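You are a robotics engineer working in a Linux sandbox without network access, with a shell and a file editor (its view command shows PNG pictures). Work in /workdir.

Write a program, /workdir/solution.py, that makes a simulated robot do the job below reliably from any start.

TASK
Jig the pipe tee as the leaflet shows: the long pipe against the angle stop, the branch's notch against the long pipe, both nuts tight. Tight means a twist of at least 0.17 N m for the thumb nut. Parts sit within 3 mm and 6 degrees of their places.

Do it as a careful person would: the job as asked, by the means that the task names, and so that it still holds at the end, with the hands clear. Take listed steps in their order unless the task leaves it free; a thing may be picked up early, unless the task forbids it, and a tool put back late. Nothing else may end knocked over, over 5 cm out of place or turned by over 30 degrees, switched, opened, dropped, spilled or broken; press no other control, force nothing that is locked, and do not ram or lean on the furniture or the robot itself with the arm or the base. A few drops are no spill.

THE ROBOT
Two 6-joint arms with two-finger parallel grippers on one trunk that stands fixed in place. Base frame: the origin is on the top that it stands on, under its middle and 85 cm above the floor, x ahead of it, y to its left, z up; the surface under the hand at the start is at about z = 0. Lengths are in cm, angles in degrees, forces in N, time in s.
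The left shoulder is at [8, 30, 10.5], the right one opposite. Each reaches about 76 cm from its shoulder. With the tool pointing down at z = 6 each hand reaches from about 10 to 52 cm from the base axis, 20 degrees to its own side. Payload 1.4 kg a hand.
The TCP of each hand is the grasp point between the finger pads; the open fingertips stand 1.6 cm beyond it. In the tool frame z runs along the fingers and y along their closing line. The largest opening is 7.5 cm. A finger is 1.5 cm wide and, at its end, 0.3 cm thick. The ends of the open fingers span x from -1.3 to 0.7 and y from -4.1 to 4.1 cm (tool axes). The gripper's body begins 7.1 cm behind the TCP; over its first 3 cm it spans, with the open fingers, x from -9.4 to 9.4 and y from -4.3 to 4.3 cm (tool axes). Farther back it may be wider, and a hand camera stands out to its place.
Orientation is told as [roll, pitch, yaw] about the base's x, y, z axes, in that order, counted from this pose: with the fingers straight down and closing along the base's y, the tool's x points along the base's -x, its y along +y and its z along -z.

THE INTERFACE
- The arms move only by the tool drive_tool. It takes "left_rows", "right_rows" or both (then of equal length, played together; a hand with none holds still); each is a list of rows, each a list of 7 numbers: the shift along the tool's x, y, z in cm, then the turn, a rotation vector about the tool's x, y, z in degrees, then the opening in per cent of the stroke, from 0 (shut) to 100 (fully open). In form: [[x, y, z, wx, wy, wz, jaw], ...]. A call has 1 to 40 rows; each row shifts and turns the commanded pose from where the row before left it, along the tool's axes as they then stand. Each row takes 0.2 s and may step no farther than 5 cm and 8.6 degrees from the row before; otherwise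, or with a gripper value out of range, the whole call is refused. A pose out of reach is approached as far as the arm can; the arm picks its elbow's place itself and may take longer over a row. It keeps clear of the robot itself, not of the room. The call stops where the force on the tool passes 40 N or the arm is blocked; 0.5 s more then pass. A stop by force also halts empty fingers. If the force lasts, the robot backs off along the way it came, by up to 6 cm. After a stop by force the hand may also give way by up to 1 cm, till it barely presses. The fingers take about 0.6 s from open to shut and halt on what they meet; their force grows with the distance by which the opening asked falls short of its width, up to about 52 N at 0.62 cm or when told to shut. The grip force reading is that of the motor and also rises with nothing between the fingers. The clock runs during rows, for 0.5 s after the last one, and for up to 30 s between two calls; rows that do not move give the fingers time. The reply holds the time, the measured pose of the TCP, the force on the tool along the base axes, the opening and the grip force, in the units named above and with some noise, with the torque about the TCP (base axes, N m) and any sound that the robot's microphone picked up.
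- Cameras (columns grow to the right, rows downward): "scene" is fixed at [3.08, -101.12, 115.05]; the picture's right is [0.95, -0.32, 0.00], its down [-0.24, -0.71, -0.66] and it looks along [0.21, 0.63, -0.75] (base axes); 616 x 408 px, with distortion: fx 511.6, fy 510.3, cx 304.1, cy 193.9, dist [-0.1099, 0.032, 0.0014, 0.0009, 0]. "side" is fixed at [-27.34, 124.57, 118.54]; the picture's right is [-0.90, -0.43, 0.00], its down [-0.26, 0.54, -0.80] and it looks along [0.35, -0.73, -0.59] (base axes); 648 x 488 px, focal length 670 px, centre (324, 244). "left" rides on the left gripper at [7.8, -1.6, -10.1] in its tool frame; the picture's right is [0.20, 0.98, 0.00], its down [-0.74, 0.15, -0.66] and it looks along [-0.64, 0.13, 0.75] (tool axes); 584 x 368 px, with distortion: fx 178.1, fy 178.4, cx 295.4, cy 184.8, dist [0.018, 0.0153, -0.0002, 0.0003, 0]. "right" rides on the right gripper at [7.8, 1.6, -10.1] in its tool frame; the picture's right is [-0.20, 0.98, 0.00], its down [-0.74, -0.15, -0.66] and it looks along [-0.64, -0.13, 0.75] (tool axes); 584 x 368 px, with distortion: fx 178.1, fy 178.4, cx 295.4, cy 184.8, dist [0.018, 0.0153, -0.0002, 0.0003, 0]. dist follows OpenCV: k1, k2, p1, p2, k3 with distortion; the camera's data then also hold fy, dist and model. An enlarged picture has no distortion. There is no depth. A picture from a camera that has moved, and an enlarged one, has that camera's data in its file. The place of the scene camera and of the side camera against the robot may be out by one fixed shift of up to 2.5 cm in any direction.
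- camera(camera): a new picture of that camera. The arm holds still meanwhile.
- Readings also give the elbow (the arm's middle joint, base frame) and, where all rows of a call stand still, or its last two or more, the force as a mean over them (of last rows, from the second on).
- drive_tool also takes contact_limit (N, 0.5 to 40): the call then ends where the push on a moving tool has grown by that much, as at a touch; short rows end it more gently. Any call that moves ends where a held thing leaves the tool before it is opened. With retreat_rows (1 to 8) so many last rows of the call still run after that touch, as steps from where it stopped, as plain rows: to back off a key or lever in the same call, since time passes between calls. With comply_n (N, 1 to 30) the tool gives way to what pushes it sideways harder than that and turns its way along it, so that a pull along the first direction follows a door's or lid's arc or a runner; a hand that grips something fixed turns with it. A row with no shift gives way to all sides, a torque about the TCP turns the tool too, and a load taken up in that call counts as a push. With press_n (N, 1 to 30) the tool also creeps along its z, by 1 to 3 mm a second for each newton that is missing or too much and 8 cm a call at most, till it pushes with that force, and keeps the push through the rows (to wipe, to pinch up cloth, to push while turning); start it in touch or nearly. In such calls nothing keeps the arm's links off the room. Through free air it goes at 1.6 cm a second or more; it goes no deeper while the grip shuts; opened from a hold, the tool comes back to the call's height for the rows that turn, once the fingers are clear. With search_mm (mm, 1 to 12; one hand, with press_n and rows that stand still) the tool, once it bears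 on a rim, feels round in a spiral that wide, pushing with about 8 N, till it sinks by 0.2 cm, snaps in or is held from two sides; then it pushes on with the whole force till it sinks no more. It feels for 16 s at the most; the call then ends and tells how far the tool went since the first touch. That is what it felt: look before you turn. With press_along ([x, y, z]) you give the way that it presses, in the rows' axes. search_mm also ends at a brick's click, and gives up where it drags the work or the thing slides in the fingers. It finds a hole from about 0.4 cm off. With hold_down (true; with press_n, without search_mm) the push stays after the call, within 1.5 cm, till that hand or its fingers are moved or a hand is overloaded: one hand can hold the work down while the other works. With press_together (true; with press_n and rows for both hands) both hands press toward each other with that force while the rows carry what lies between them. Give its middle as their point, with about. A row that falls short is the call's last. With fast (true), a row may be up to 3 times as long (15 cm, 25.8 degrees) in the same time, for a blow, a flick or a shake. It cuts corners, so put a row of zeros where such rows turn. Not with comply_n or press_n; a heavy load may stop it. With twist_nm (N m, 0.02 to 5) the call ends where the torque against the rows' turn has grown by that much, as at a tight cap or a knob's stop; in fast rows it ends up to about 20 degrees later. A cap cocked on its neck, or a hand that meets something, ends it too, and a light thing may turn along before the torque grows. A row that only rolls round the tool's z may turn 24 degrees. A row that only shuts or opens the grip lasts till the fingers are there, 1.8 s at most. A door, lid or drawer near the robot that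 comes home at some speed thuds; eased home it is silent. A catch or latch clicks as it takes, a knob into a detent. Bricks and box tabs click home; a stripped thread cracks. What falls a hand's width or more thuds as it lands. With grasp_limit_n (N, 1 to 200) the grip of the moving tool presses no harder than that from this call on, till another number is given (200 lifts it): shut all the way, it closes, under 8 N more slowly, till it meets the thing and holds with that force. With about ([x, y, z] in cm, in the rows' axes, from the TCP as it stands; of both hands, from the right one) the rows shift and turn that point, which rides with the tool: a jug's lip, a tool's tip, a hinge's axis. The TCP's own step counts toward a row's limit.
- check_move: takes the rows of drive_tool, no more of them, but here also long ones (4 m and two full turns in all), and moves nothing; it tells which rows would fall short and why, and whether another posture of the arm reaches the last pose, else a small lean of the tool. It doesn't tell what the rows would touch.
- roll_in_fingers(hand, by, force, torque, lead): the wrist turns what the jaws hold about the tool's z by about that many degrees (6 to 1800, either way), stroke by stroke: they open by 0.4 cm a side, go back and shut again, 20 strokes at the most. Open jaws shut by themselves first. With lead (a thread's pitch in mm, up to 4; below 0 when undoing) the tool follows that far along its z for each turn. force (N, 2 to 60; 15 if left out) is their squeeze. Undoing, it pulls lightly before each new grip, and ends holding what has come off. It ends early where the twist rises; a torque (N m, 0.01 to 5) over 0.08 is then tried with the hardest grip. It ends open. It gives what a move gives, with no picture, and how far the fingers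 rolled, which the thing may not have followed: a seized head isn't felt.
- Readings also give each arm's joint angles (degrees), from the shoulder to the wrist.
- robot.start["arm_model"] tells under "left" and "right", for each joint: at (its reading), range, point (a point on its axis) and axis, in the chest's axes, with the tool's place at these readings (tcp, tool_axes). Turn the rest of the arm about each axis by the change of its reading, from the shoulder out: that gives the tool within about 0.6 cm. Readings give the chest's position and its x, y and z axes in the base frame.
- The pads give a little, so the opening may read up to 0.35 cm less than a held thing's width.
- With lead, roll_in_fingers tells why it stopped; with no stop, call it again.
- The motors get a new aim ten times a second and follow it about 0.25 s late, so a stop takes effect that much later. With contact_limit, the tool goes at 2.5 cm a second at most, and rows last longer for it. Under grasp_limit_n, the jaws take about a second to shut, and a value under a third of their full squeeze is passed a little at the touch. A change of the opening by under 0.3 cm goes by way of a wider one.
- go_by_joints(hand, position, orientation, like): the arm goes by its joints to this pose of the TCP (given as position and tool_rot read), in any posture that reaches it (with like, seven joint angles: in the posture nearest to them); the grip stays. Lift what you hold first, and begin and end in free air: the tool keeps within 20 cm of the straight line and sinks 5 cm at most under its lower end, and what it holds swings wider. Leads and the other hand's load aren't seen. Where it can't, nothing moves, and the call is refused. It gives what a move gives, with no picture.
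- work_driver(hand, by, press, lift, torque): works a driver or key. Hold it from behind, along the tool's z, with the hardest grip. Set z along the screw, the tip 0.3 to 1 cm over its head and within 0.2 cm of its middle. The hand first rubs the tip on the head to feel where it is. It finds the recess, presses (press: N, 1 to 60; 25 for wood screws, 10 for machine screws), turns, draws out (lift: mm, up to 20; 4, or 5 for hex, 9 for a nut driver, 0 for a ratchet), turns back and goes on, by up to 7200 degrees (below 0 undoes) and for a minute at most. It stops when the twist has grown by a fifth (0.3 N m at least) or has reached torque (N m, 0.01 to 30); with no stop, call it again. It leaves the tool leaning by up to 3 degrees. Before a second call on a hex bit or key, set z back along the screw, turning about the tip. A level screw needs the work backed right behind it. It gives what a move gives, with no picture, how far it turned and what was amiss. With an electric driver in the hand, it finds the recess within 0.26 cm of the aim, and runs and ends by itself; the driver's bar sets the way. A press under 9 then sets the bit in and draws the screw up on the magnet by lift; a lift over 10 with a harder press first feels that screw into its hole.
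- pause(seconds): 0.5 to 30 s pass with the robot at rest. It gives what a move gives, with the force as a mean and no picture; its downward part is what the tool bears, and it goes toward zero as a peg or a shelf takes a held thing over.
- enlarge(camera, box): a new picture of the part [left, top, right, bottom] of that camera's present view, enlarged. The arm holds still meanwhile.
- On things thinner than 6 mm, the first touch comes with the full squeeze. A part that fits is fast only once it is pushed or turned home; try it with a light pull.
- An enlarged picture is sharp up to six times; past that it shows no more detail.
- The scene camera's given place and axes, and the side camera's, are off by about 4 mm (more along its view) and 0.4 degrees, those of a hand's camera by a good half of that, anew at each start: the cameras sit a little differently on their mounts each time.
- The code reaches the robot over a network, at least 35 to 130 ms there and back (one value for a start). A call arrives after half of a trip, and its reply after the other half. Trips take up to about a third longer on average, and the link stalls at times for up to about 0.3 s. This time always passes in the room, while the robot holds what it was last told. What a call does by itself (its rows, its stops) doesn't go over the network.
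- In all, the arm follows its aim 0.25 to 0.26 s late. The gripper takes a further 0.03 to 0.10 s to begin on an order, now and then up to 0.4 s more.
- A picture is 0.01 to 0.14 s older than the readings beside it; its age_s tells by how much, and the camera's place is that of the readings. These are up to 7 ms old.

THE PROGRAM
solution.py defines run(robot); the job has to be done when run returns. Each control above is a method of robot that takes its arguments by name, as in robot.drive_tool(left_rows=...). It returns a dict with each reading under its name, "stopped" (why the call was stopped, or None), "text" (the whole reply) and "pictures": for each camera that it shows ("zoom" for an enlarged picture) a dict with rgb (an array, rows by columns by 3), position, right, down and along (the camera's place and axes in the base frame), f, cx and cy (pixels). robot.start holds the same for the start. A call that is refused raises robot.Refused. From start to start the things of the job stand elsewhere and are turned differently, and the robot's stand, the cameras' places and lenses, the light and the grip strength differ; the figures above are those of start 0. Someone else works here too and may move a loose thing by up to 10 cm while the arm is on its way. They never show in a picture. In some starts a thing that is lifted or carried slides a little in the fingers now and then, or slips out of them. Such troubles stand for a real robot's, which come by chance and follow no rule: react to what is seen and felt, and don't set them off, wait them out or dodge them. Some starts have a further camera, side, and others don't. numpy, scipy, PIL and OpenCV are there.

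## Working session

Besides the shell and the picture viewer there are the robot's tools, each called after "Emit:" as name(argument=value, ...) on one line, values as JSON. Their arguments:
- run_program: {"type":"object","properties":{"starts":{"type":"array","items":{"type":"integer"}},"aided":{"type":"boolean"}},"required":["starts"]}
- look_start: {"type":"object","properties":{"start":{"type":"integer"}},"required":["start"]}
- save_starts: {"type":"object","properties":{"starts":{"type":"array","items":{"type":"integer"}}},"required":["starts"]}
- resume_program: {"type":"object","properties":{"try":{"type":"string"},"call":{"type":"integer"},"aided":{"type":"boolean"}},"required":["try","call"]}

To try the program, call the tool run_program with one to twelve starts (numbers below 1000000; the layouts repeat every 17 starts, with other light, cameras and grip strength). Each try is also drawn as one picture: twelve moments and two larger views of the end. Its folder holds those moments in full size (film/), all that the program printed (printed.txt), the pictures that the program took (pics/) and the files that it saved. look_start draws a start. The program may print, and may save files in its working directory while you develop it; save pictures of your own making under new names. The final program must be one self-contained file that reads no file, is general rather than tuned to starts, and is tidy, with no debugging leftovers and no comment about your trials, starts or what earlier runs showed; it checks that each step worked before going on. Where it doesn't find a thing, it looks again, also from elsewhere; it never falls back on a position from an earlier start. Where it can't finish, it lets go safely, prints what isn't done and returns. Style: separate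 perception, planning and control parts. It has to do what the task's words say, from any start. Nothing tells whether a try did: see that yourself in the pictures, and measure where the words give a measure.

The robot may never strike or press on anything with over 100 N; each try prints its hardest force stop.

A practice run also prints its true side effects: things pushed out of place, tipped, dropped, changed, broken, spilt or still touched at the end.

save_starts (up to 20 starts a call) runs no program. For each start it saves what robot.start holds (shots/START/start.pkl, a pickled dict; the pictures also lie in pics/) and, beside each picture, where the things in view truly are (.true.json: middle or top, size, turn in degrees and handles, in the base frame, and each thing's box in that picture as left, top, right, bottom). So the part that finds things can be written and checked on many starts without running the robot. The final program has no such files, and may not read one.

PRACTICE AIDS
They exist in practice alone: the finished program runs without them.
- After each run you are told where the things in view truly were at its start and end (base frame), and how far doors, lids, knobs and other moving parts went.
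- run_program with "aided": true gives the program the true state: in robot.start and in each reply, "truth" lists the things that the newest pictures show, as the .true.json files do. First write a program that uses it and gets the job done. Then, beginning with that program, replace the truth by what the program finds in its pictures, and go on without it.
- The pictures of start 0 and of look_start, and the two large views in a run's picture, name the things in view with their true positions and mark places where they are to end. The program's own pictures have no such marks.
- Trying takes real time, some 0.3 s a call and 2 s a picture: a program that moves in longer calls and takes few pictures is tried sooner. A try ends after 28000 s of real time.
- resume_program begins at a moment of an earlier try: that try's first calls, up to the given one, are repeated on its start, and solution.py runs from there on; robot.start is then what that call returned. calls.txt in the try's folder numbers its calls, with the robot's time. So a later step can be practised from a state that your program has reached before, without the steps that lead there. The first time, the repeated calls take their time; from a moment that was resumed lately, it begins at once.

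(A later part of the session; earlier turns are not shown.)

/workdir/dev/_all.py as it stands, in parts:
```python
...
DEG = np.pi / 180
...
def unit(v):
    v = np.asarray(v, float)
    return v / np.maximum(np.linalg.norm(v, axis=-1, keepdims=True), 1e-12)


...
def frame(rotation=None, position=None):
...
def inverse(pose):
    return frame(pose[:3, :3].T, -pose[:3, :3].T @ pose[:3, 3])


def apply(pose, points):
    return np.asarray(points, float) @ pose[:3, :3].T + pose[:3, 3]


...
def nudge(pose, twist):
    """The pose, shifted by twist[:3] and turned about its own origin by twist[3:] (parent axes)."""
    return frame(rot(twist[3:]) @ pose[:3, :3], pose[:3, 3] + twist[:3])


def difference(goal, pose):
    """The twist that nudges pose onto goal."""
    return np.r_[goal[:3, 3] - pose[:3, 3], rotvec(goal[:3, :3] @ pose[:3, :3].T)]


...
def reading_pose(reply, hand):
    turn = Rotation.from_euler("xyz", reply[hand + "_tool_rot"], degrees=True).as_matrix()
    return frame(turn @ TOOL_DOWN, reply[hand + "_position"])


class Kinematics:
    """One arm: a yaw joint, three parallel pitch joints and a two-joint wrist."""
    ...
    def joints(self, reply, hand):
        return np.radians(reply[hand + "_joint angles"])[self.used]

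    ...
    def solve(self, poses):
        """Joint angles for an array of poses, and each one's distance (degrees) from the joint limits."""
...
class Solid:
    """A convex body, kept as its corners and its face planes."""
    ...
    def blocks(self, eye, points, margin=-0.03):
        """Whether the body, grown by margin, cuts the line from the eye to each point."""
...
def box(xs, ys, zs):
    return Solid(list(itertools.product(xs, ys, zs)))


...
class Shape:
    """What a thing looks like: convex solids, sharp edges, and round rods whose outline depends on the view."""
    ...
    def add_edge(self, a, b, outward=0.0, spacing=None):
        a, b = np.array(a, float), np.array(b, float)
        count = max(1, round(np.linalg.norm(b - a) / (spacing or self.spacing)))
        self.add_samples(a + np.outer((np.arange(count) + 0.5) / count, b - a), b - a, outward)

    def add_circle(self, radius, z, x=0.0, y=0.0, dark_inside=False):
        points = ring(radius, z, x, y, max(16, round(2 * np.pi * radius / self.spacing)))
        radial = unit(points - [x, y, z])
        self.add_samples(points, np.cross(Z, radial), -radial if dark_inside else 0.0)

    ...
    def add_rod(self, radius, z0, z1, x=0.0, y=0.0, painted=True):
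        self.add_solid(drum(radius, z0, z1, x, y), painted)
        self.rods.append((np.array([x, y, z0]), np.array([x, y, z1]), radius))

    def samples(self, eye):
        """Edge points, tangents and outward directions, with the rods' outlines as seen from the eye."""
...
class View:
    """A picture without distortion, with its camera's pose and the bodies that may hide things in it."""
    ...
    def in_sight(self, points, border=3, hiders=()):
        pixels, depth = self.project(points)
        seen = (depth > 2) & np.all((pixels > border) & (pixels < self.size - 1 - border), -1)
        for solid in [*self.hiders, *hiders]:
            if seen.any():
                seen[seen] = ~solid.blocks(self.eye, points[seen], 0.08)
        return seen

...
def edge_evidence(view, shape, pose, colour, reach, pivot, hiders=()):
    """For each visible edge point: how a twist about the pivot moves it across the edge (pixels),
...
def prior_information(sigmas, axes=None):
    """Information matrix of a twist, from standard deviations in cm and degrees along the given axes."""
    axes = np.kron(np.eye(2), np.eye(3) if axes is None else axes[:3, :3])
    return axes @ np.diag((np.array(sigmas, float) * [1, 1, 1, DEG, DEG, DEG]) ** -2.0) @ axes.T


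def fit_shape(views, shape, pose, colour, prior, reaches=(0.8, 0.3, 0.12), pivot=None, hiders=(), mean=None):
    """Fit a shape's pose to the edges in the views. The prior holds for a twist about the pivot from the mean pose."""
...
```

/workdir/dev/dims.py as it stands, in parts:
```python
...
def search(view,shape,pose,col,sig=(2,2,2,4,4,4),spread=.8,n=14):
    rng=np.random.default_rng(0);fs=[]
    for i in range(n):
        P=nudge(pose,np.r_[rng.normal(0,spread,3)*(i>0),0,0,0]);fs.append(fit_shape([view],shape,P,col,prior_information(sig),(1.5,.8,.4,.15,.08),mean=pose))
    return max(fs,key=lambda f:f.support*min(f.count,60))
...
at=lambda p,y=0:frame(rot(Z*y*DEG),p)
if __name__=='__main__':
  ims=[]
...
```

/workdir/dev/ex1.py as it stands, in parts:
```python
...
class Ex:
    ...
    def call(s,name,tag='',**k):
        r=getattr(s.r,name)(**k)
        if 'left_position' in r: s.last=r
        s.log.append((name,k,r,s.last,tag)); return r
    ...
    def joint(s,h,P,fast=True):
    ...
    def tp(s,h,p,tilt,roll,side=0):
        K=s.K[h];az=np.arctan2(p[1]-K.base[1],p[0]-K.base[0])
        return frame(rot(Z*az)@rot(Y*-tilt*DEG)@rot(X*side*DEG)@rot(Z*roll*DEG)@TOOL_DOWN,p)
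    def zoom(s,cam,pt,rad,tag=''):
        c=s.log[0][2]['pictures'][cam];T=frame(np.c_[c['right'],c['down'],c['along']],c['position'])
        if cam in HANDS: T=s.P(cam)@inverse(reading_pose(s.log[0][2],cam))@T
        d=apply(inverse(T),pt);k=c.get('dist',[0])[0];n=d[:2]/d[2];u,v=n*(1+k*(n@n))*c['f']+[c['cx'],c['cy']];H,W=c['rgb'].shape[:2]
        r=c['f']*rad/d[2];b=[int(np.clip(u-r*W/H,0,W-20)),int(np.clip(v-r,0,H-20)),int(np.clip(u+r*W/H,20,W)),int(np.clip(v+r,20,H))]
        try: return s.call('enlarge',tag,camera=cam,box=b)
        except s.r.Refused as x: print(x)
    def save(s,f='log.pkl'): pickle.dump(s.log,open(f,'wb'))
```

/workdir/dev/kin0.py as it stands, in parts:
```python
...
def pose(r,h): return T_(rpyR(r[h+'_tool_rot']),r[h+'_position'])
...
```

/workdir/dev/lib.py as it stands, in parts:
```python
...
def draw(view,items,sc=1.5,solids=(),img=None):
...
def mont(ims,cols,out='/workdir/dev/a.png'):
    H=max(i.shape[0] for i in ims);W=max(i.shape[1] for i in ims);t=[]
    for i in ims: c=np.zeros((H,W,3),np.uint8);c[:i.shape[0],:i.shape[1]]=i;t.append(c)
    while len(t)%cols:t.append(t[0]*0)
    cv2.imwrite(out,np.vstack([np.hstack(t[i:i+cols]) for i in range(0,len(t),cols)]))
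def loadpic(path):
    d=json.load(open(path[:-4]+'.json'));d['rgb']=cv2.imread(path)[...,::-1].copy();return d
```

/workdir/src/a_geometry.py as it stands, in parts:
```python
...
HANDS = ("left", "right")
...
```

View /workdir/dev/a.png

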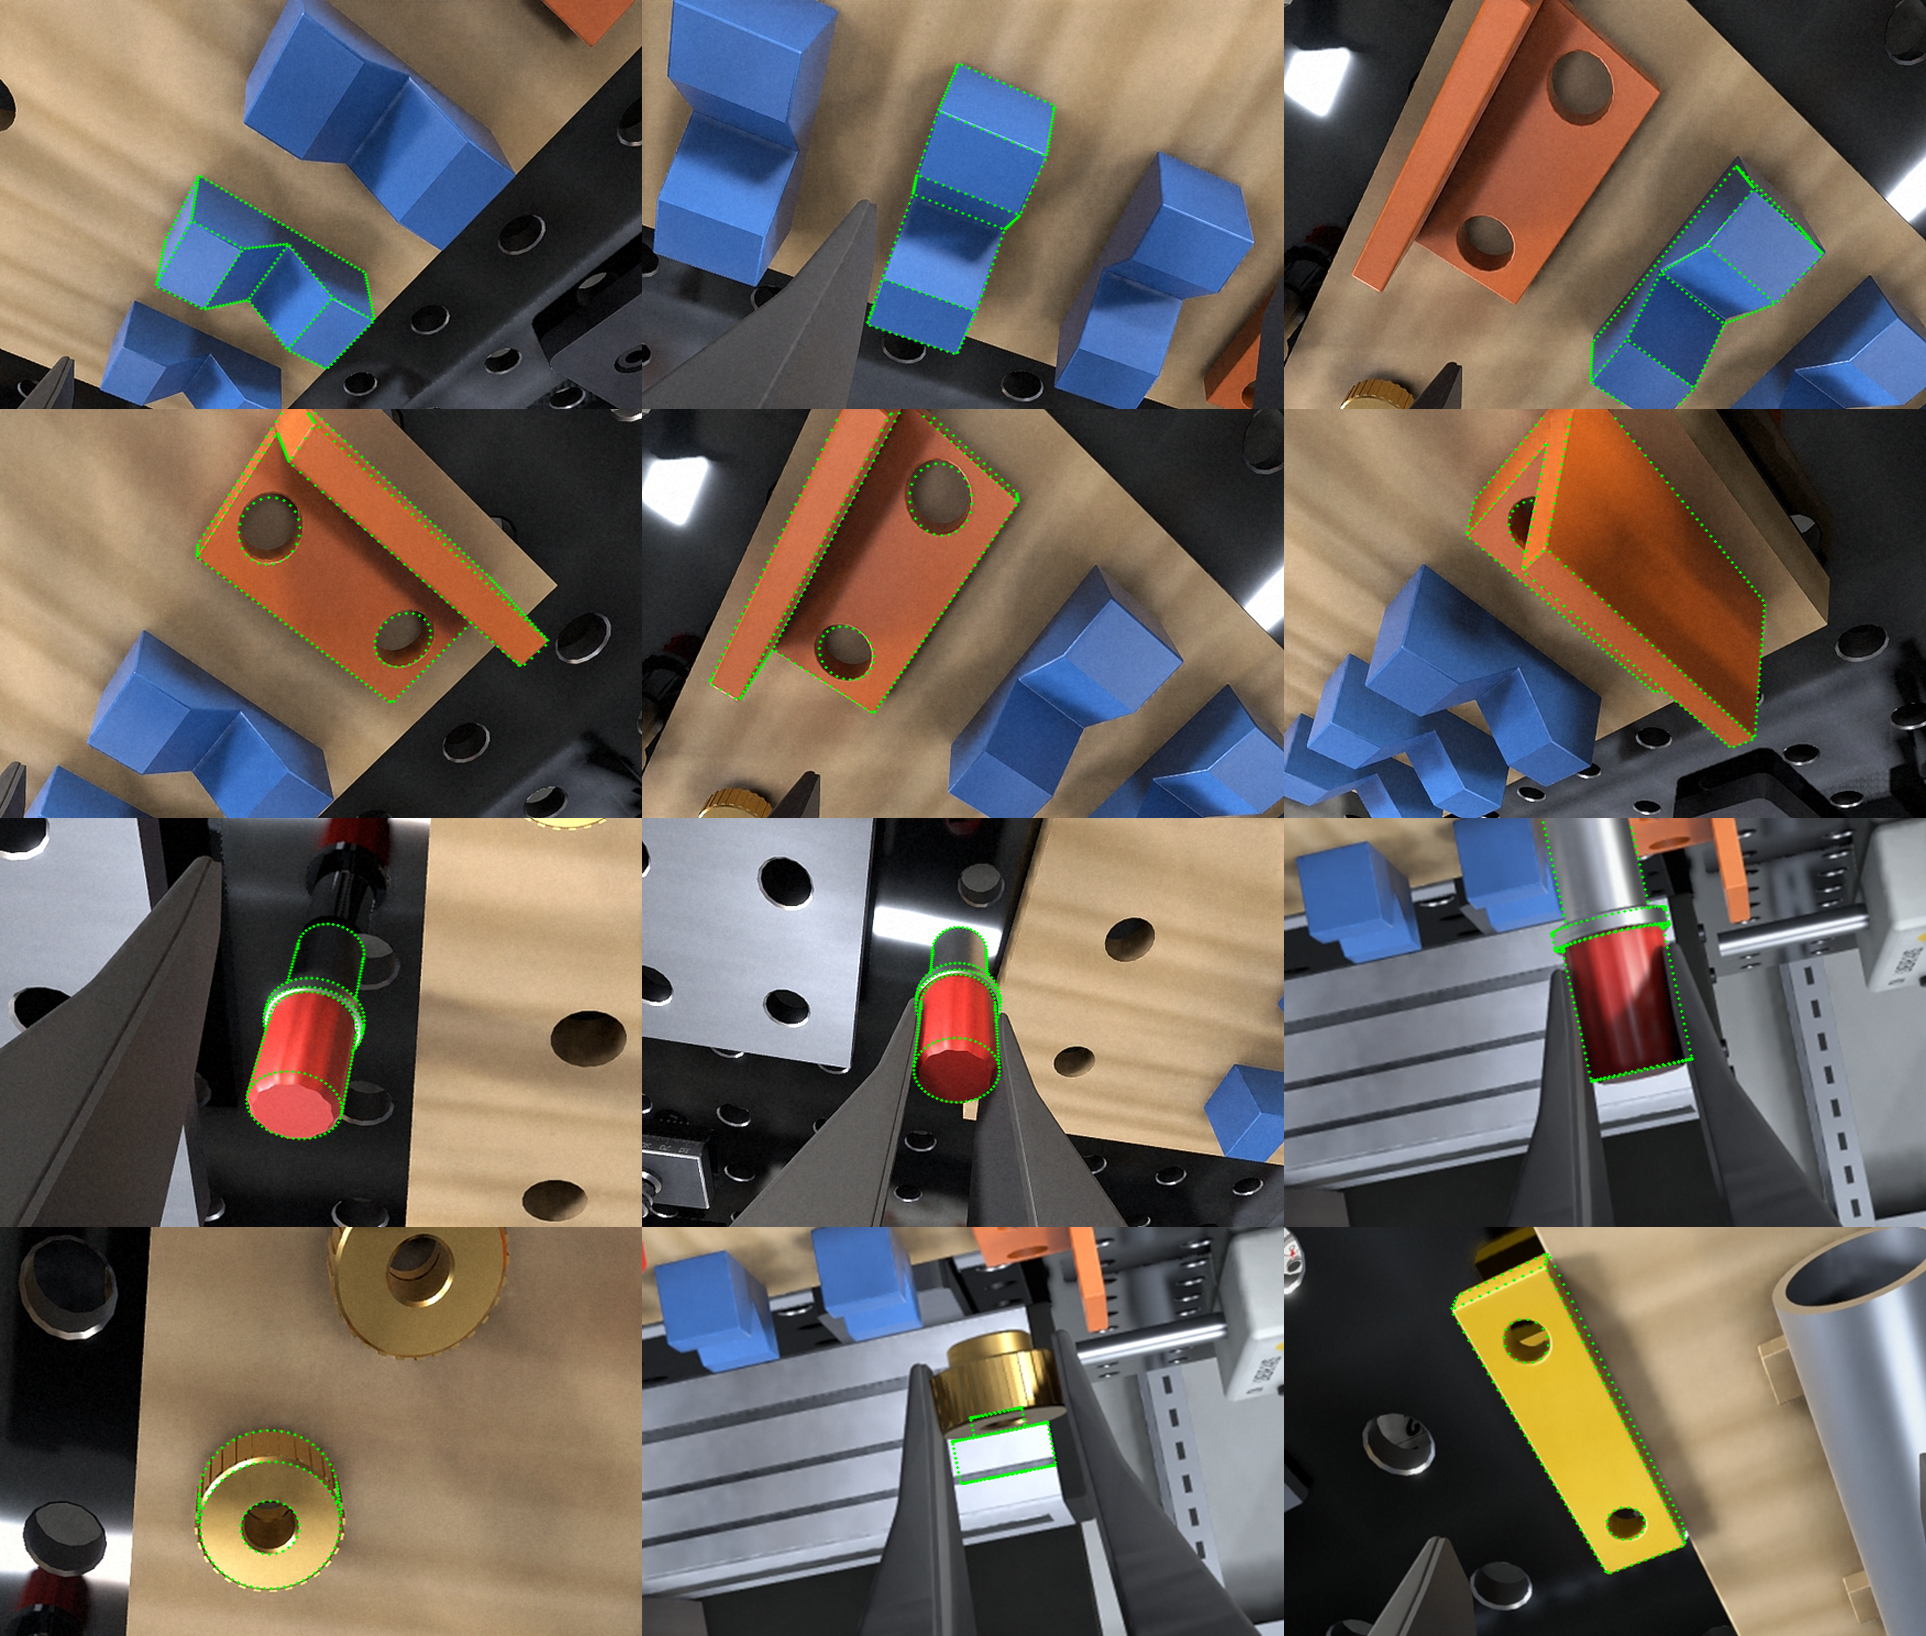

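```bash
cd /workdir; cat > dev/dims2.py <<'E'
from dims import *
from scipy.optimize import minimize
def dims2(make,p0,items,col,free):
    vs=[View(loadpic(f)) for f,_ in items];fits=[search(v,make(**p0),P,col,n=25) for v,(_,P) in zip(vs,items)];p=dict(p0)
    # joint Gauss-Newton over poses and dimensions
    for it in range(14):
        reach=.3 if it<4 else .12
        s=make(**p);fits=[fit_shape([v],s,f.pose,col,prior_information((1,1,1,3,3,3)),(reach,)) for v,f in zip(vs,fits)]
        Hs=np.eye(len(free))*25;g=np.zeros(len(free))
        for v,f in zip(vs,fits):
            eye=apply(inverse(f.pose),v.eye);pts,tan,_=s.samples(eye);k=v.in_sight(apply(f.pose,pts))
            for so in s.solids:k[k]=~so.blocks(eye,pts[k])
            k&=np.linalg.norm(np.cross(tan,unit(pts-eye)),axis=1)>.15
            J,off,lik,sc,_=edge_evidence(v,s,f.pose,col,reach,f.pose[:3,3]);D=[]
            for n in free:
                p2=make(**{**p,n:p[n]+1e-4}).samples(eye)[0]
                D.append(np.sum((((p2-pts)[k]/1e-4)@f.pose[:3,:3].T)*J[:,:3],1) if len(p2)==len(pts) else np.zeros(k.sum()))
            D=np.array(D).T;sig=np.maximum(reach*.3*sc,1)[:,None];sh=lik*np.exp(-.5*(off/sig)**2);sh/=sh.sum(1,keepdims=True)+.15;w=sh.sum(1);aim=(sh*off).sum(1)/np.maximum(w,1e-9)
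            Jw=J*np.sqrt(w)[:,None];Dw=D*np.sqrt(w)[:,None];Q=np.linalg.qr(Jw)[0];Dw=Dw-Q@(Q.T@Dw);Hs+=Dw.T@Dw;g+=Dw.T@(aim*np.sqrt(w))
        for n,d in zip(free,np.linalg.solve(Hs,g)): p[n]+=float(d)
    print(make.__name__,{k:round(v,3) for k,v in p.items()},[round(float(f.support),2) for f in fits])
    return [draw(v,[(make(**p),f.pose)],1.1) for v,f in zip(vs,fits)]
def pin(r=.92,rt=.85,k=2.93,c=.31,R=1.1,rs=.78,H=5.6):
    s=Shape(.12);s.add_rod(r,k,H-.05);s.add_circle(rt,H);s.add_circle(r,k);s.add_rod(R,k-c,k,painted=False);s.add_circle(R,k);s.add_circle(R,k-c);s.add_rod(rs,.2,k-c,painted=False);s.add_circle(rs,.2);return s
if __name__=='__main__':
  ims=[]
  ims+=dims2(vee,dict(w=1.85,d=1.85,H=3.),[(A%3,at([35,41,2.1],90)),(A%14,at([35,41,2.1],90)),(A%6,at([29,41,2.1],90)),(B%30,at([29,41,8.1],90))],'blue','wdH')[1::2]
  ims+=dims2(stop,dict(a=1.6,b=1.8,t=.8,f=1.02,r=.85),[(A%6,at([23.1,41,2.1],-90)),(A%10,at([23.1,41,2.1],-90)),(A%22,at([23.1,41,2.1],-90)),(B%30,at([23.1,41,2.1],-90))],'orange','abtfr')[::3]
  ims+=dims2(pin,dict(r=.92,rt=.85,k=2.93,c=.31,rs=.78),[(A%18,at([34.6,24.2,0])),(B%61,at([34.6,24.2,5.9])),(B%64,at([24,8,9.5])),(B%89,at([34.5,24.1,0]))],'red',['r','rt','k','c','rs'])[:1]
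  ims+=dims2(nut,dict(R=1.23,r=.45,k=.45,c=.7),[(A%17,at([27.3,28.9,2.1])),(B%93,at([24,8,12.6])),(B%89,at([27.3,28.9,8]))],'brass','rkc')[1:2]
  mont(ims,3)
E
python3 dev/dims2.py 2>&1 | tail -8
cat > dev/calib1.py <<'E'
from lib import *
import calib0
def plate(r=.82):
    s=Shape(.3)
    for i in range(4):
        for j in range(6):
            if not(j==1 and i>=2): s.add_circle(r,0,-7.5+5*i,-12.5+5*j,True)
    for k in(-1,1): s.add_edge([k*10,-15,0],[k*10,15,0],k*X,.6);s.add_edge([-10,k*15,0],[10,k*15,0],k*Y,.6)
    return s
def table():
    s=Shape(.3)
    for i in range(-4,4):
        for j in range(-5,5): s.add_circle(.85,0,5*i,5*j)
    return s
def fingers(o=7.5):
    return [Solid([[x,k*(o/2+y),z] for x,y,z in[(.6,0,1.7),(-.6,0,1.7),(.6,.35,1.7),(-.6,.35,1.7),(1.3,0,-6),(1.3,3,-5),(-7,0,-6),(-7,3,-6)]]) for k in(-1,1)]+[box((-9.4,2),(-6.5,6.5),(-5.5,-12))]
if __name__=='__main__':
  out=[];PL=frame(None,[32.5,6,3.2])
  for run in('005','006'):
    log=pickle.load(open(f'runs/{run}_start14/log.pkl','rb'));st=log[0][2];K=Kinematics(st['arm_model']['left'],np.array(st['chest position']));last=st
    for i,l in enumerate(log):
        r=l[2]
        if 'left_position' in r: last=r
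        c=r.get('pictures',{}).get('left') if l[0]=='camera' else r['pictures']['zoom'] if l[0]=='enlarge' and l[1]['camera']=='left' else None
        if c is not None and last['left_position'][1]<30:
            P=reading_pose(last,'left');v=View(c);M=inverse(P)@v.pose;v.hiders=[s.at(P) for s in fingers(last['left_opening'])]
            fs=[fit_shape([v],plate(),nudge(PL,np.r_[0,0,0,rv]),'bright',prior_information((.5,.5,.5,3,3,3)),(1.2,.6,.3,.12),pivot=P[:3,3]) for rv in ([0,0,0],[0,.03,0])]
            f=max(fs,key=lambda f:f.support)
            if f.support<.55 or f.count<120: continue
            E=PL@inverse(f.pose);Pt=E@P;d=difference(Pt,P);sd=np.sqrt(np.diag(np.linalg.inv(f.information)))
            v.pose=E@v.pose;v.hiders=[s.at(E) for s in v.hiders]+[box((22.5,42.5),(-9,21),(0.1,3.2)),box((19,46),(26,47),(0.1,2.1)),box((15,43),(-35,-13),(0.1,1.6))]
            t=max([fit_shape([v],table(),frame(None,[30+a,6+b,0]),None,prior_information((.5,.5,.5,.01,.01,.01)),(.5,.2,.1)) for a in(0,2.5) for b in(-1,0,2.5)],key=lambda f:f.support)
            print(run,i,round(f.support,2),f.count,d[:3],d[3:]/DEG,'sd',sd[:3]*10,sd[3:]/DEG,'tab',t.pose[:3,3],round(t.support,2))
            out.append((K.joints(last,'left'),P,M,Pt,f.information))
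  pickle.dump((K,out),open('dev/cal1.pkl','wb'))
E
python3 dev/calib1.py
```

```text
vee {'w': 1.815, 'd': 1.803, 'H': 2.951} [0.68, 0.86, 0.52, 0.77]
stop {'a': 1.68, 'b': 1.687, 't': 0.849, 'f': 1.178, 'r': 0.832} [0.71, 0.71, 0.69, 0.79]
pin {'r': 1.064, 'rt': 0.955, 'k': 2.823, 'c': 0.406, 'rs': 0.849} [0.71, 0.7, 0.49, 0.75]
nut {'R': 1.23, 'r': 0.458, 'k': 0.498, 'c': 0.82} [0.65, 0.58, 0.78]
005 14 0.69 297 [-0.26  0.16  0.03] [ 0.18 -1.59  0.25] sd [0.46 0.39 0.94] [0.19 0.22 0.1 ] tab [30.05  5.01  0.32] 0.56
005 21 0.84 437 [-0.17  0.02 -0.06] [-0.09 -1.38  0.39] sd [0.36 0.24 0.3 ] [0.12 0.17 0.06] tab [29.95  5.06  0.04] 0.43
005 23 0.86 361 [-0.15  0.06 -0.15] [-0.3  -1.63  0.34] sd [0.25 0.25 0.25] [0.15 0.2  0.06] tab [30.15  5.    0.29] 0.63
005 25 0.82 362 [-0.41 -0.19 -0.1 ] [-0.25 -1.12 -0.01] sd [0.24 0.23 0.24] [0.11 0.18 0.06] tab [30.02  5.03  0.33] 0.68
005 27 0.83 287 [-0.38 -0.41 -0.03] [-0.36 -1.03 -0.01] sd [0.36 0.3  0.3 ] [0.21 0.25 0.1 ] tab [29.95  5.01  0.24] 0.64
005 29 0.83 310 [ 0.17 -0.06 -0.15] [-0.6  -1.34  0.35] sd [0.35 0.29 0.26] [0.21 0.22 0.09] tab [30.    4.97  0.3 ] 0.7
005 31 0.79 362 [ 0.12 -0.35 -0.1 ] [-0.52 -1.62  0.24] sd [0.32 0.21 0.23] [0.14 0.19 0.07] tab [29.91  4.89 -0.06] 0.66
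005 33 0.78 365 [-0.24 -0.1  -0.05] [-0.11 -1.08 -0.01] sd [0.31 0.24 0.21] [0.11 0.16 0.08] tab [29.95  4.96  0.34] 0.71
005 35 0.78 309 [-0.23  0.01 -0.  ] [-0.41 -0.9   0.36] sd [0.32 0.24 0.2 ] [0.1  0.19 0.09] tab [29.98  5.04  0.27] 0.72
005 37 0.81 372 [-0.16 -0.01 -0.16] [ 0.21 -1.26  0.26] sd [0.31 0.22 0.21] [0.12 0.16 0.07] tab [30.4   5.08 -0.33] 0.51
005 39 0.75 235 [ 0.01 -0.06 -0.  ] [ 0.02 -0.37  0.27] sd [0.84 0.59 0.36] [0.18 0.29 0.15] tab [30.01  5.11  0.14] 0.65
005 41 0.81 350 [-0.14  0.06 -0.24] [-0.84 -1.67  0.31] sd [0.41 0.63 0.58] [0.25 0.23 0.12] tab [30.16  4.97  0.2 ] 0.66
005 43 0.76 380 [-0.15 -0.17 -0.17] [-0.1  -0.92  0.38] sd [0.37 0.51 0.52] [0.16 0.19 0.11] tab [30.12  5.06  0.3 ] 0.76
005 45 0.75 159 [-0.1  -0.09 -0.13] [-0.16 -0.57  0.07] sd [0.9  0.94 0.37] [0.34 0.38 0.26] tab [29.81  5.09 -0.22] 0.7
005 47 0.83 321 [-0.4  -0.27 -0.18] [ 0.13 -0.54  0.05] sd [0.54 0.36 0.35] [0.13 0.24 0.08] tab [30.    5.22 -0.31] 0.75
005 49 0.74 293 [-0.21  0.06 -0.06] [-0.09 -1.34  0.28] sd [0.27 0.16 0.35] [0.1  0.21 0.07] tab [30.08  5.04  0.3 ] 0.67
005 51 0.85 194 [ 0.25 -0.09 -0.06] [-0.4  -1.4   0.21] sd [0.41 0.48 0.77] [0.37 0.26 0.19] tab [30.05  4.93  0.22] 0.69
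005 53 0.86 364 [-0.17 -0.02 -0.18] [-0.34 -1.57  0.26] sd [0.25 0.25 0.25] [0.15 0.2  0.06] tab [30.15  5.01  0.29] 0.62
006 8 0.8 280 [ 0.06 -0.26 -0.15] [-0.3  -1.18  0.31] sd [0.37 0.34 0.55] [0.16 0.17 0.08] tab [30.    4.94  0.26] 0.79
006 11 0.79 217 [ 0.08 -0.26 -0.11] [-0.18 -1.06  0.24] sd [0.35 0.42 0.6 ] [0.19 0.16 0.1 ] tab [29.97  4.94  0.23] 0.76
006 14 0.75 204 [ 0.07 -0.21 -0.14] [-0.46 -1.07  0.18] sd [0.46 0.52 0.72] [0.19 0.23 0.1 ] tab [30.04  4.94  0.22] 0.78
006 47 0.77 226 [-0.24 -0.03 -0.05] [-0.03 -1.26 -0.05] sd [0.44 0.25 0.82] [0.23 0.22 0.11] tab [30.09  4.99  0.2 ] 0.67
006 49 0.73 176 [-0.29  0.16  0.12] [ 0.4  -1.48  0.4 ] sd [0.35 0.23 0.74] [0.25 0.27 0.11] tab [30.    5.03  0.49] 0.64
006 51 0.74 186 [-0.28  0.13  0.07] [ 0.24 -1.43  0.32] sd [0.33 0.21 0.66] [0.22 0.25 0.11] tab [30.01  5.    0.48] 0.61
006 71 0.74 249 [-0.25  0.1   0.04] [ 0.23 -1.59  0.  ] sd [0.39 0.36 0.89] [0.21 0.2  0.11] tab [30.05  5.03  0.35] 0.68
006 73 0.67 171 [-0.21  0.11  0.03] [ 0.26 -1.69 -0.24] sd [0.4  0.46 0.93] [0.27 0.23 0.13] tab [30.08  4.93  0.01] 0.68
006 75 0.67 172 [-0.21  0.18  0.07] [ 0.4  -1.8  -0.14] sd [0.39 0.47 0.95] [0.27 0.22 0.13] tab [30.02  5.13  0.25] 0.64
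```

View /workdir/dev/a.png

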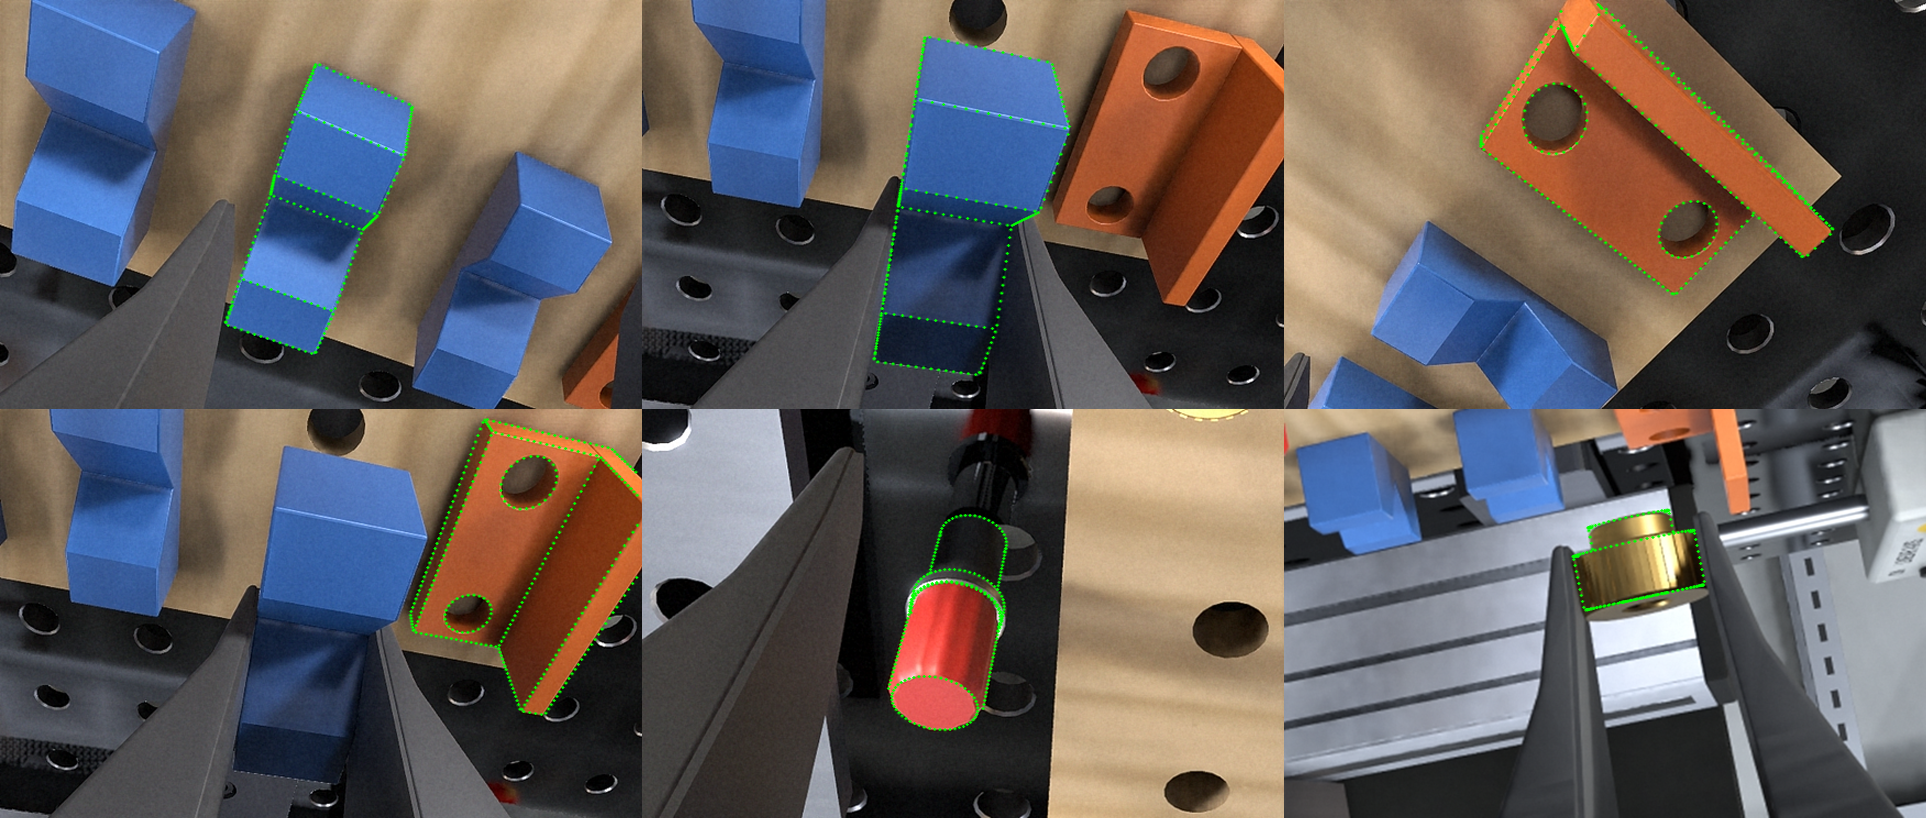

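```bash
cd /workdir; cat > dev/t.py <<'E'
from calib1 import *
ims=[]
for f,b in [('runs/006_start14/pics/061_zoom.png',(60,20,200,220)),('runs/006_start14/pics/015_zoom.png',(230,10,370,210)),('runs/006_start14/pics/015_zoom.png',(385,150,525,300)),('runs/005_start14/pics/039_left.png',(220,0,360,200))]:
    im=cv2.imread(f)[b[1]:b[3],b[0]:b[2]];ims.append(cv2.resize(im,None,fx=3.3,fy=3.3,interpolation=cv2.INTER_CUBIC))
mont(ims,4)
E
python3 dev/t.py
```

```text
(no output)
```

View /workdir/dev/a.png

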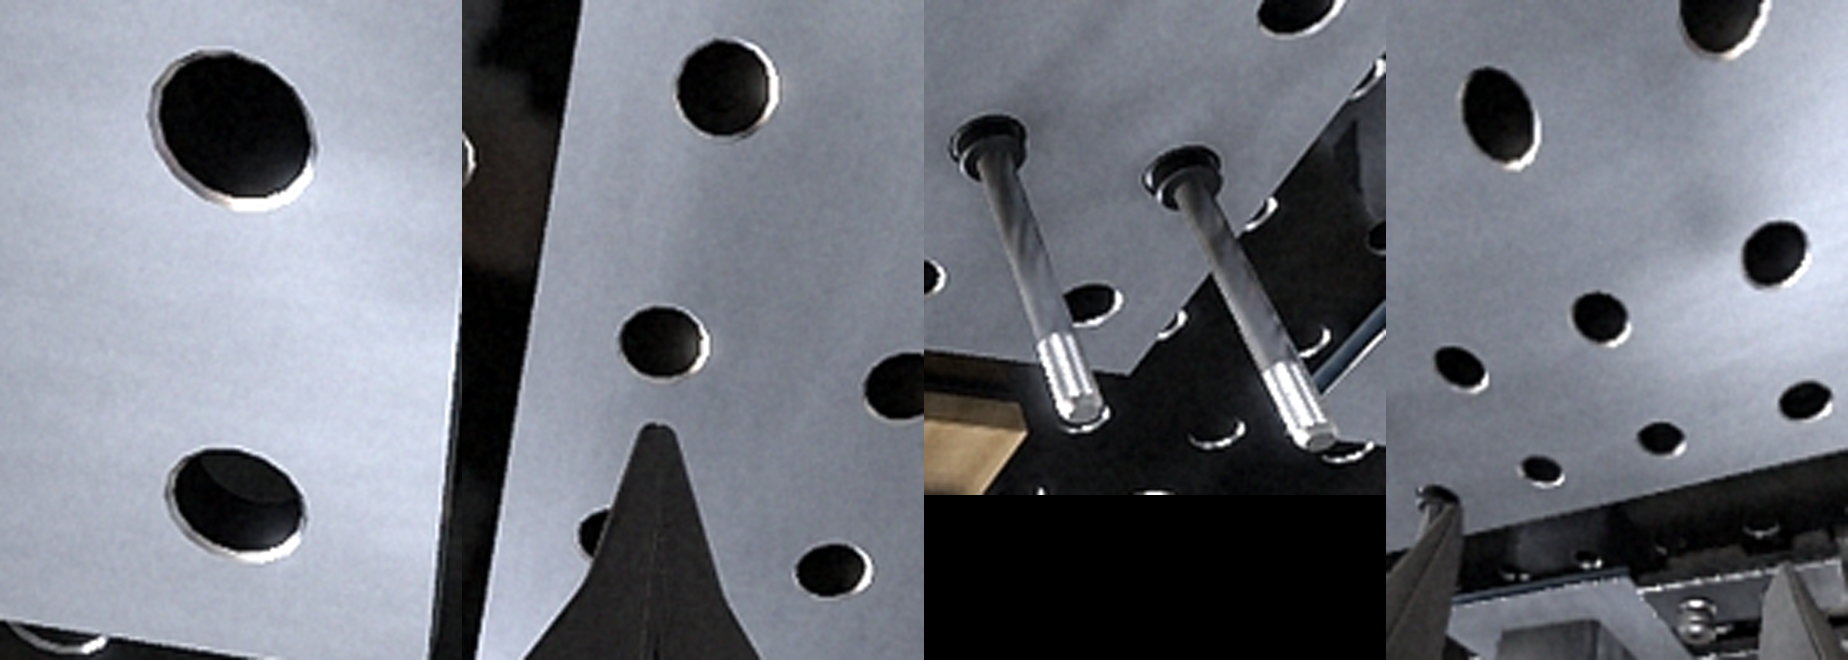

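```bash
cd /workdir; cat > solution.py <<'E'
import sys; sys.path[:0]=['/workdir/dev']
from ex1 import *
import builtins,io,contextlib
def run(robot):
    t0=time.time()
    with contextlib.redirect_stdout(io.StringIO()): e=body(robot)
    e.save();print('real',t0,time.time(),e.last['time_s'])
def body(robot):
    e=Ex(robot);T=robot.start['truth'];T=T['things'] if isinstance(T,dict) else T
    get=lambda n:[np.array(t['centre']) for t in T if t['name']==n]
    y0=np.round((get('long pipe')[0][1]+27-1)/5)*5+1 if not get('fixture plate') else get('fixture plate')[0][1]
    for h in HANDS:
        k=e.K[h];e.joint(h,e.tp(h,k.base+[16,0,16],5,0))
    e.call('camera','scene',camera='scene');e.zoom('scene',[30,y0,2],22,'wide');e.zoom('scene',[30,y0+30,2],16,'wide');e.zoom('scene',[28,y0-30,2],16,'wide');e.zoom('scene',get('bridge clamp')[0],4,'clamp');e.zoom('side',get('bridge clamp')[0],4,'clamp')
    for h,s in(('left',1),('right',-1)):
        for p,t,r,sd in [([29,y0+4*s,15],10,0,0),([28,y0+4*s,14.5],8,60,0),([28,y0+4*s,14.5],8,-60,0),([33,y0+5*s,15],22,-20*s,15),([24,y0+8*s,14],0,0,0),([26,y0+8*s,9],0,0,0),([37,y0+10*s,14],15,-70*s,0),([26,y0-6*s,15],25,70*s,0),([29,y0+4*s,15],10,0,0)]:
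            if e.joint(h,e.tp(h,p,t,r,sd)): e.call('enlarge','cal',camera=h,box=[100,0,484,242])
        if h=='left':
            e.joint(h,e.tp(h,[24,y0+28,14],10,0));e.call('camera','survey',camera=h)
            for c in get('vee block'):
                if c[2]<1.6 and e.joint(h,e.tp(h,[c[0]-2,c[1]-1,12],5,0)): e.zoom(h,c,6,'lying')
        else:
            e.joint(h,e.tp(h,[24,y0-30,14],10,0));e.call('camera','survey',camera=h);c=get('bridge clamp')[0]
            for r,d in((0,[-2,0]),(70,[2,-3]),(-70,[2,3])):
                if e.joint(h,e.tp(h,[c[0]+d[0],c[1]+d[1],10],0,r)): e.zoom(h,c,5,'clamp')
        e.joint(h,e.tp(h,e.K[h].base+[16,0,16],5,0))
    return e
E
```

```text
(no output)
```

Emit:
run_program(starts=[2,6,8], aided=true)

```text
start 2: the program ran to its end; ended at 46 s after 56 calls; force stops 0; side effects: none; picture: runs/007_start2/film.png
truly, at the start (base frame, cm): vee block middle [39.6, 34.2, 3.0], turned -90.0 degrees; vee block middle [33.6, 34.2, 3.0], turned -90.0 degrees; vee block middle [27.6, 34.3, 3.0], turned -90.0 degrees; angle stop middle [21.2, 34.3, 4.4], turned -90.0 degrees; locking pin middle [35.3, 40.7, 2.8], turned 10.0 degrees; locking pin middle [24.0, 42.8, 2.8], turned 177.0 degrees; long pipe middle [27.2, -25.0, 3.3], turned -80.0 degrees; notched branch pipe middle [34.6, -33.4, 3.3], turned -80.0 degrees; bridge clamp middle [32.3, -41.5, 1.8], turned -39.0 degrees; thumb nut middle [36.9, 25.7, 2.9], turned 166.0 degrees; thumb nut middle [20.2, 21.1, 2.9], turned -73.0 degrees; tooling board middle [31.1, 29.7, 1.1], turned -90.0 degrees; pipe board middle [28.1, -30.0, 1.2], turned -80.0 degrees; gas nozzle middle [51.3, -52.8, 2.7], turned -30.0 degrees; hollow metal block middle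 [59.2, -10.9, 5.6], turned -90.0 degrees; steel test strip middle [28.0, -54.0, 0.3], turned -87.0 degrees
truly, at the end (base frame, cm): vee block middle [39.6, 34.2, 3.0], turned -90.0 degrees; vee block middle [33.6, 34.2, 3.0], turned -90.0 degrees; vee block middle [27.6, 34.3, 3.0], turned -90.0 degrees; angle stop middle [21.2, 34.3, 4.4], turned -90.0 degrees; locking pin middle [35.3, 40.7, 2.8], turned 10.0 degrees; locking pin middle [24.0, 42.8, 2.8], turned 177.0 degrees; long pipe middle [27.2, -25.0, 3.3], turned -80.0 degrees; notched branch pipe middle [34.6, -33.4, 3.3], turned -80.0 degrees; bridge clamp middle [32.3, -41.5, 1.8], turned -39.0 degrees; thumb nut middle [36.9, 25.7, 2.9], turned 166.0 degrees; thumb nut middle [20.2, 21.1, 2.9], turned -73.0 degrees; pipe board middle [28.1, -30.0, 1.2], turned -80.0 degrees; tooling board middle [31.1, 29.7, 1.1], turned -90.0 degrees; steel test strip middle [28.0, -54.0, 0.3], turned -87.0 degrees; fixture plate middle [32.5, 1.0, 5.3], turned -90.0 degrees; emergency stop knob middle [9.0, 63.4, 8.2], slid to 0.0 (shut 0.0, open 0.7)
truly, parts that move: emergency stop knob slides from 0 (shut) to 7 (open) mm: 0 at the start, 0 to 0 on the way, 0 at the end
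real 1798003038.408976 1798003137.6572099 45.7

start 6: the program ran to its end; ended at 47 s after 58 calls; force stops 0; side effects: none; picture: runs/007_start6/film.png
truly, at the start (base frame, cm): vee block middle [41.0, 31.0, 3.0], turned -90.0 degrees; vee block middle [35.0, 31.0, 3.0], turned -90.0 degrees; vee block middle [27.5, 42.3, 1.4], turned 176.0 degrees; angle stop middle [22.6, 31.0, 4.4], turned -90.0 degrees; locking pin middle [41.0, 20.5, 3.2], turned -90.0 degrees; locking pin middle [36.8, 38.2, 2.8], turned 179.0 degrees; long pipe middle [26.2, -30.3, 3.3], turned -94.0 degrees; notched branch pipe middle [31.5, -40.1, 3.3], turned -94.0 degrees; bridge clamp middle [19.4, -45.2, 1.8], turned -124.0 degrees; thumb nut middle [32.6, 24.0, 2.9], turned 69.0 degrees; thumb nut middle [29.8, 19.0, 2.9], turned 23.0 degrees; tooling board middle [32.5, 26.5, 1.1], turned -90.0 degrees; pipe board middle [25.9, -35.3, 1.2], turned -94.0 degrees; hollow metal block middle [59.2, -15.9, 5.6], turned -90.0 degrees; steel base plate middle [59.4, -15.8, 0.4], turned -90.0 degrees; fixture plate middle [32.5, -4.0, 5.3], turned -90.0 degrees
truly, at the end (base frame, cm): vee block middle [41.0, 31.0, 3.0], turned -90.0 degrees; vee block middle [35.0, 31.0, 3.0], turned -90.0 degrees; vee block middle [27.5, 42.3, 1.4], turned 176.0 degrees; angle stop middle [22.6, 31.0, 4.4], turned -90.0 degrees; locking pin middle [41.0, 20.5, 3.2], turned -90.0 degrees; locking pin middle [36.8, 38.2, 2.8], turned 179.0 degrees; long pipe middle [26.2, -30.3, 3.3], turned -94.0 degrees; notched branch pipe middle [31.5, -40.1, 3.3], turned -94.0 degrees; bridge clamp middle [19.4, -45.2, 1.8], turned -124.0 degrees; thumb nut middle [32.6,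 24.0, 2.9], turned 69.0 degrees; thumb nut middle [29.8, 19.0, 2.9], turned 23.0 degrees; pipe board middle [25.9, -35.3, 1.2], turned -94.0 degrees; tooling board middle [32.5, 26.5, 1.1], turned -90.0 degrees; fixture plate middle [32.5, -4.0, 5.3], turned -90.0 degrees; emergency stop knob middle [9.0, 58.4, 8.2], slid to 0.0 (shut 0.0, open 0.7); steel test strip middle [28.0, -59.0, 0.3], turned -87.0 degrees
truly, parts that move: emergency stop knob slides from 0 (shut) to 7 (open) mm: 0 at the start, 0 to 0 on the way, 0 at the end; axis far button slides from 0 (shut) to 4 (open) mm: -0 at the start, -0 to -0 on the way, -0 at the end
real 1798003035.9282126 1798003138.5972383 46.7

start 8: the program ran to its end; ended at 47 s after 56 calls; force stops 0; side effects: none; picture: runs/007_start8/film.png
truly, at the start (base frame, cm): vee block middle [37.7, 36.4, 1.4], turned 172.0 degrees; vee block middle [35.0, 26.0, 3.0], turned -90.0 degrees; vee block middle [27.2, 33.6, 2.1], turned -177.0 degrees; angle stop middle [22.6, 26.0, 4.4], turned -90.0 degrees; locking pin middle [34.3, 10.2, 2.8], turned 8.0 degrees; locking pin middle [19.3, 9.3, 2.8], turned -154.0 degrees; long pipe middle [34.0, -33.7, 3.3], turned -88.0 degrees; notched branch pipe middle [40.2, -43.0, 3.3], turned -88.0 degrees; bridge clamp middle [20.7, -42.8, 1.8], turned 36.0 degrees; thumb nut middle [31.0, 18.1, 2.9], turned -158.0 degrees; thumb nut middle [23.1, 17.4, 2.9], turned -139.0 degrees; pipe board middle [34.2, -38.8, 1.2], turned -88.0 degrees; tooling board middle [32.5, 21.5, 1.1], turned -90.0 degrees; hollow metal block middle [59.2, -20.9, 5.6], turned -90.0 degrees; fixture plate middle [32.5, -9.0, 5.3], turned -90.0 degrees; steel base plate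 middle [59.4, -20.8, 0.4], turned -90.0 degrees
truly, at the end (base frame, cm): vee block middle [37.7, 36.4, 1.4], turned 172.0 degrees; vee block middle [35.0, 26.0, 3.0], turned -90.0 degrees; vee block middle [27.2, 33.6, 2.1], turned -177.0 degrees; angle stop middle [22.6, 26.0, 4.4], turned -90.0 degrees; locking pin middle [34.3, 10.2, 2.8], turned 8.0 degrees; locking pin middle [19.3, 9.3, 2.8], turned -154.0 degrees; long pipe middle [34.0, -33.7, 3.3], turned -88.0 degrees; notched branch pipe middle [40.2, -43.0, 3.3], turned -88.0 degrees; bridge clamp middle [20.7, -42.8, 1.8], turned 36.0 degrees; thumb nut middle [31.0, 18.1, 2.9], turned -158.0 degrees; thumb nut middle [23.1, 17.4, 2.9], turned -139.0 degrees; tooling board middle [32.5, 21.5, 1.1], turned -90.0 degrees; pipe board middle [34.2, -38.8, 1.2], turned -88.0 degrees; fixture plate middle [32.5, -9.0, 5.3], turned -90.0 degrees; emergency stop knob middle [9.0, 53.4, 8.2], slid to 0.0 (shut 0.0, open 0.7); axis far button middle [3.5, 61.2, 6.0], slid to -0.0 (shut 0.0, open 0.4)
truly, parts that move: emergency stop knob slides from 0 (shut) to 7 (open) mm: 0 at the start, 0 to 0 on the way, 0 at the end; axis far button slides from 0 (shut) to 4 (open) mm: -0 at the start, -0 to -0 on the way, -0 at the end; axis carriage slides from 0 (shut) to 1300 (open) mm: 0 at the start, 0 to 0 on the way, 0 at the end
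real 1798003034.674887 1798003134.8590002 46.5
```

```bash
cd /workdir; cat runs/00[789]*/printed.txt | tail -5; cat > dev/t.py <<'E'
from lib import *
ims=[]
for run in sorted(glob.glob('runs/00[789]*')):
    log=pickle.load(open(run+'/log.pkl','rb'))
    sel=[l for l in log[1:] if l[4] in('clamp','lying')]
    ims+=[cv2.resize(l[2]['pictures']['zoom']['rgb'][...,::-1],(470,300)) for l in sel][:6]
mont(ims[:16],4)
E
python3 dev/t.py
```

```text
real 1798003038.408976 1798003137.6572099 45.7
real 1798003035.9282126 1798003138.5972383 46.7
real 1798003034.674887 1798003134.8590002 46.5
```

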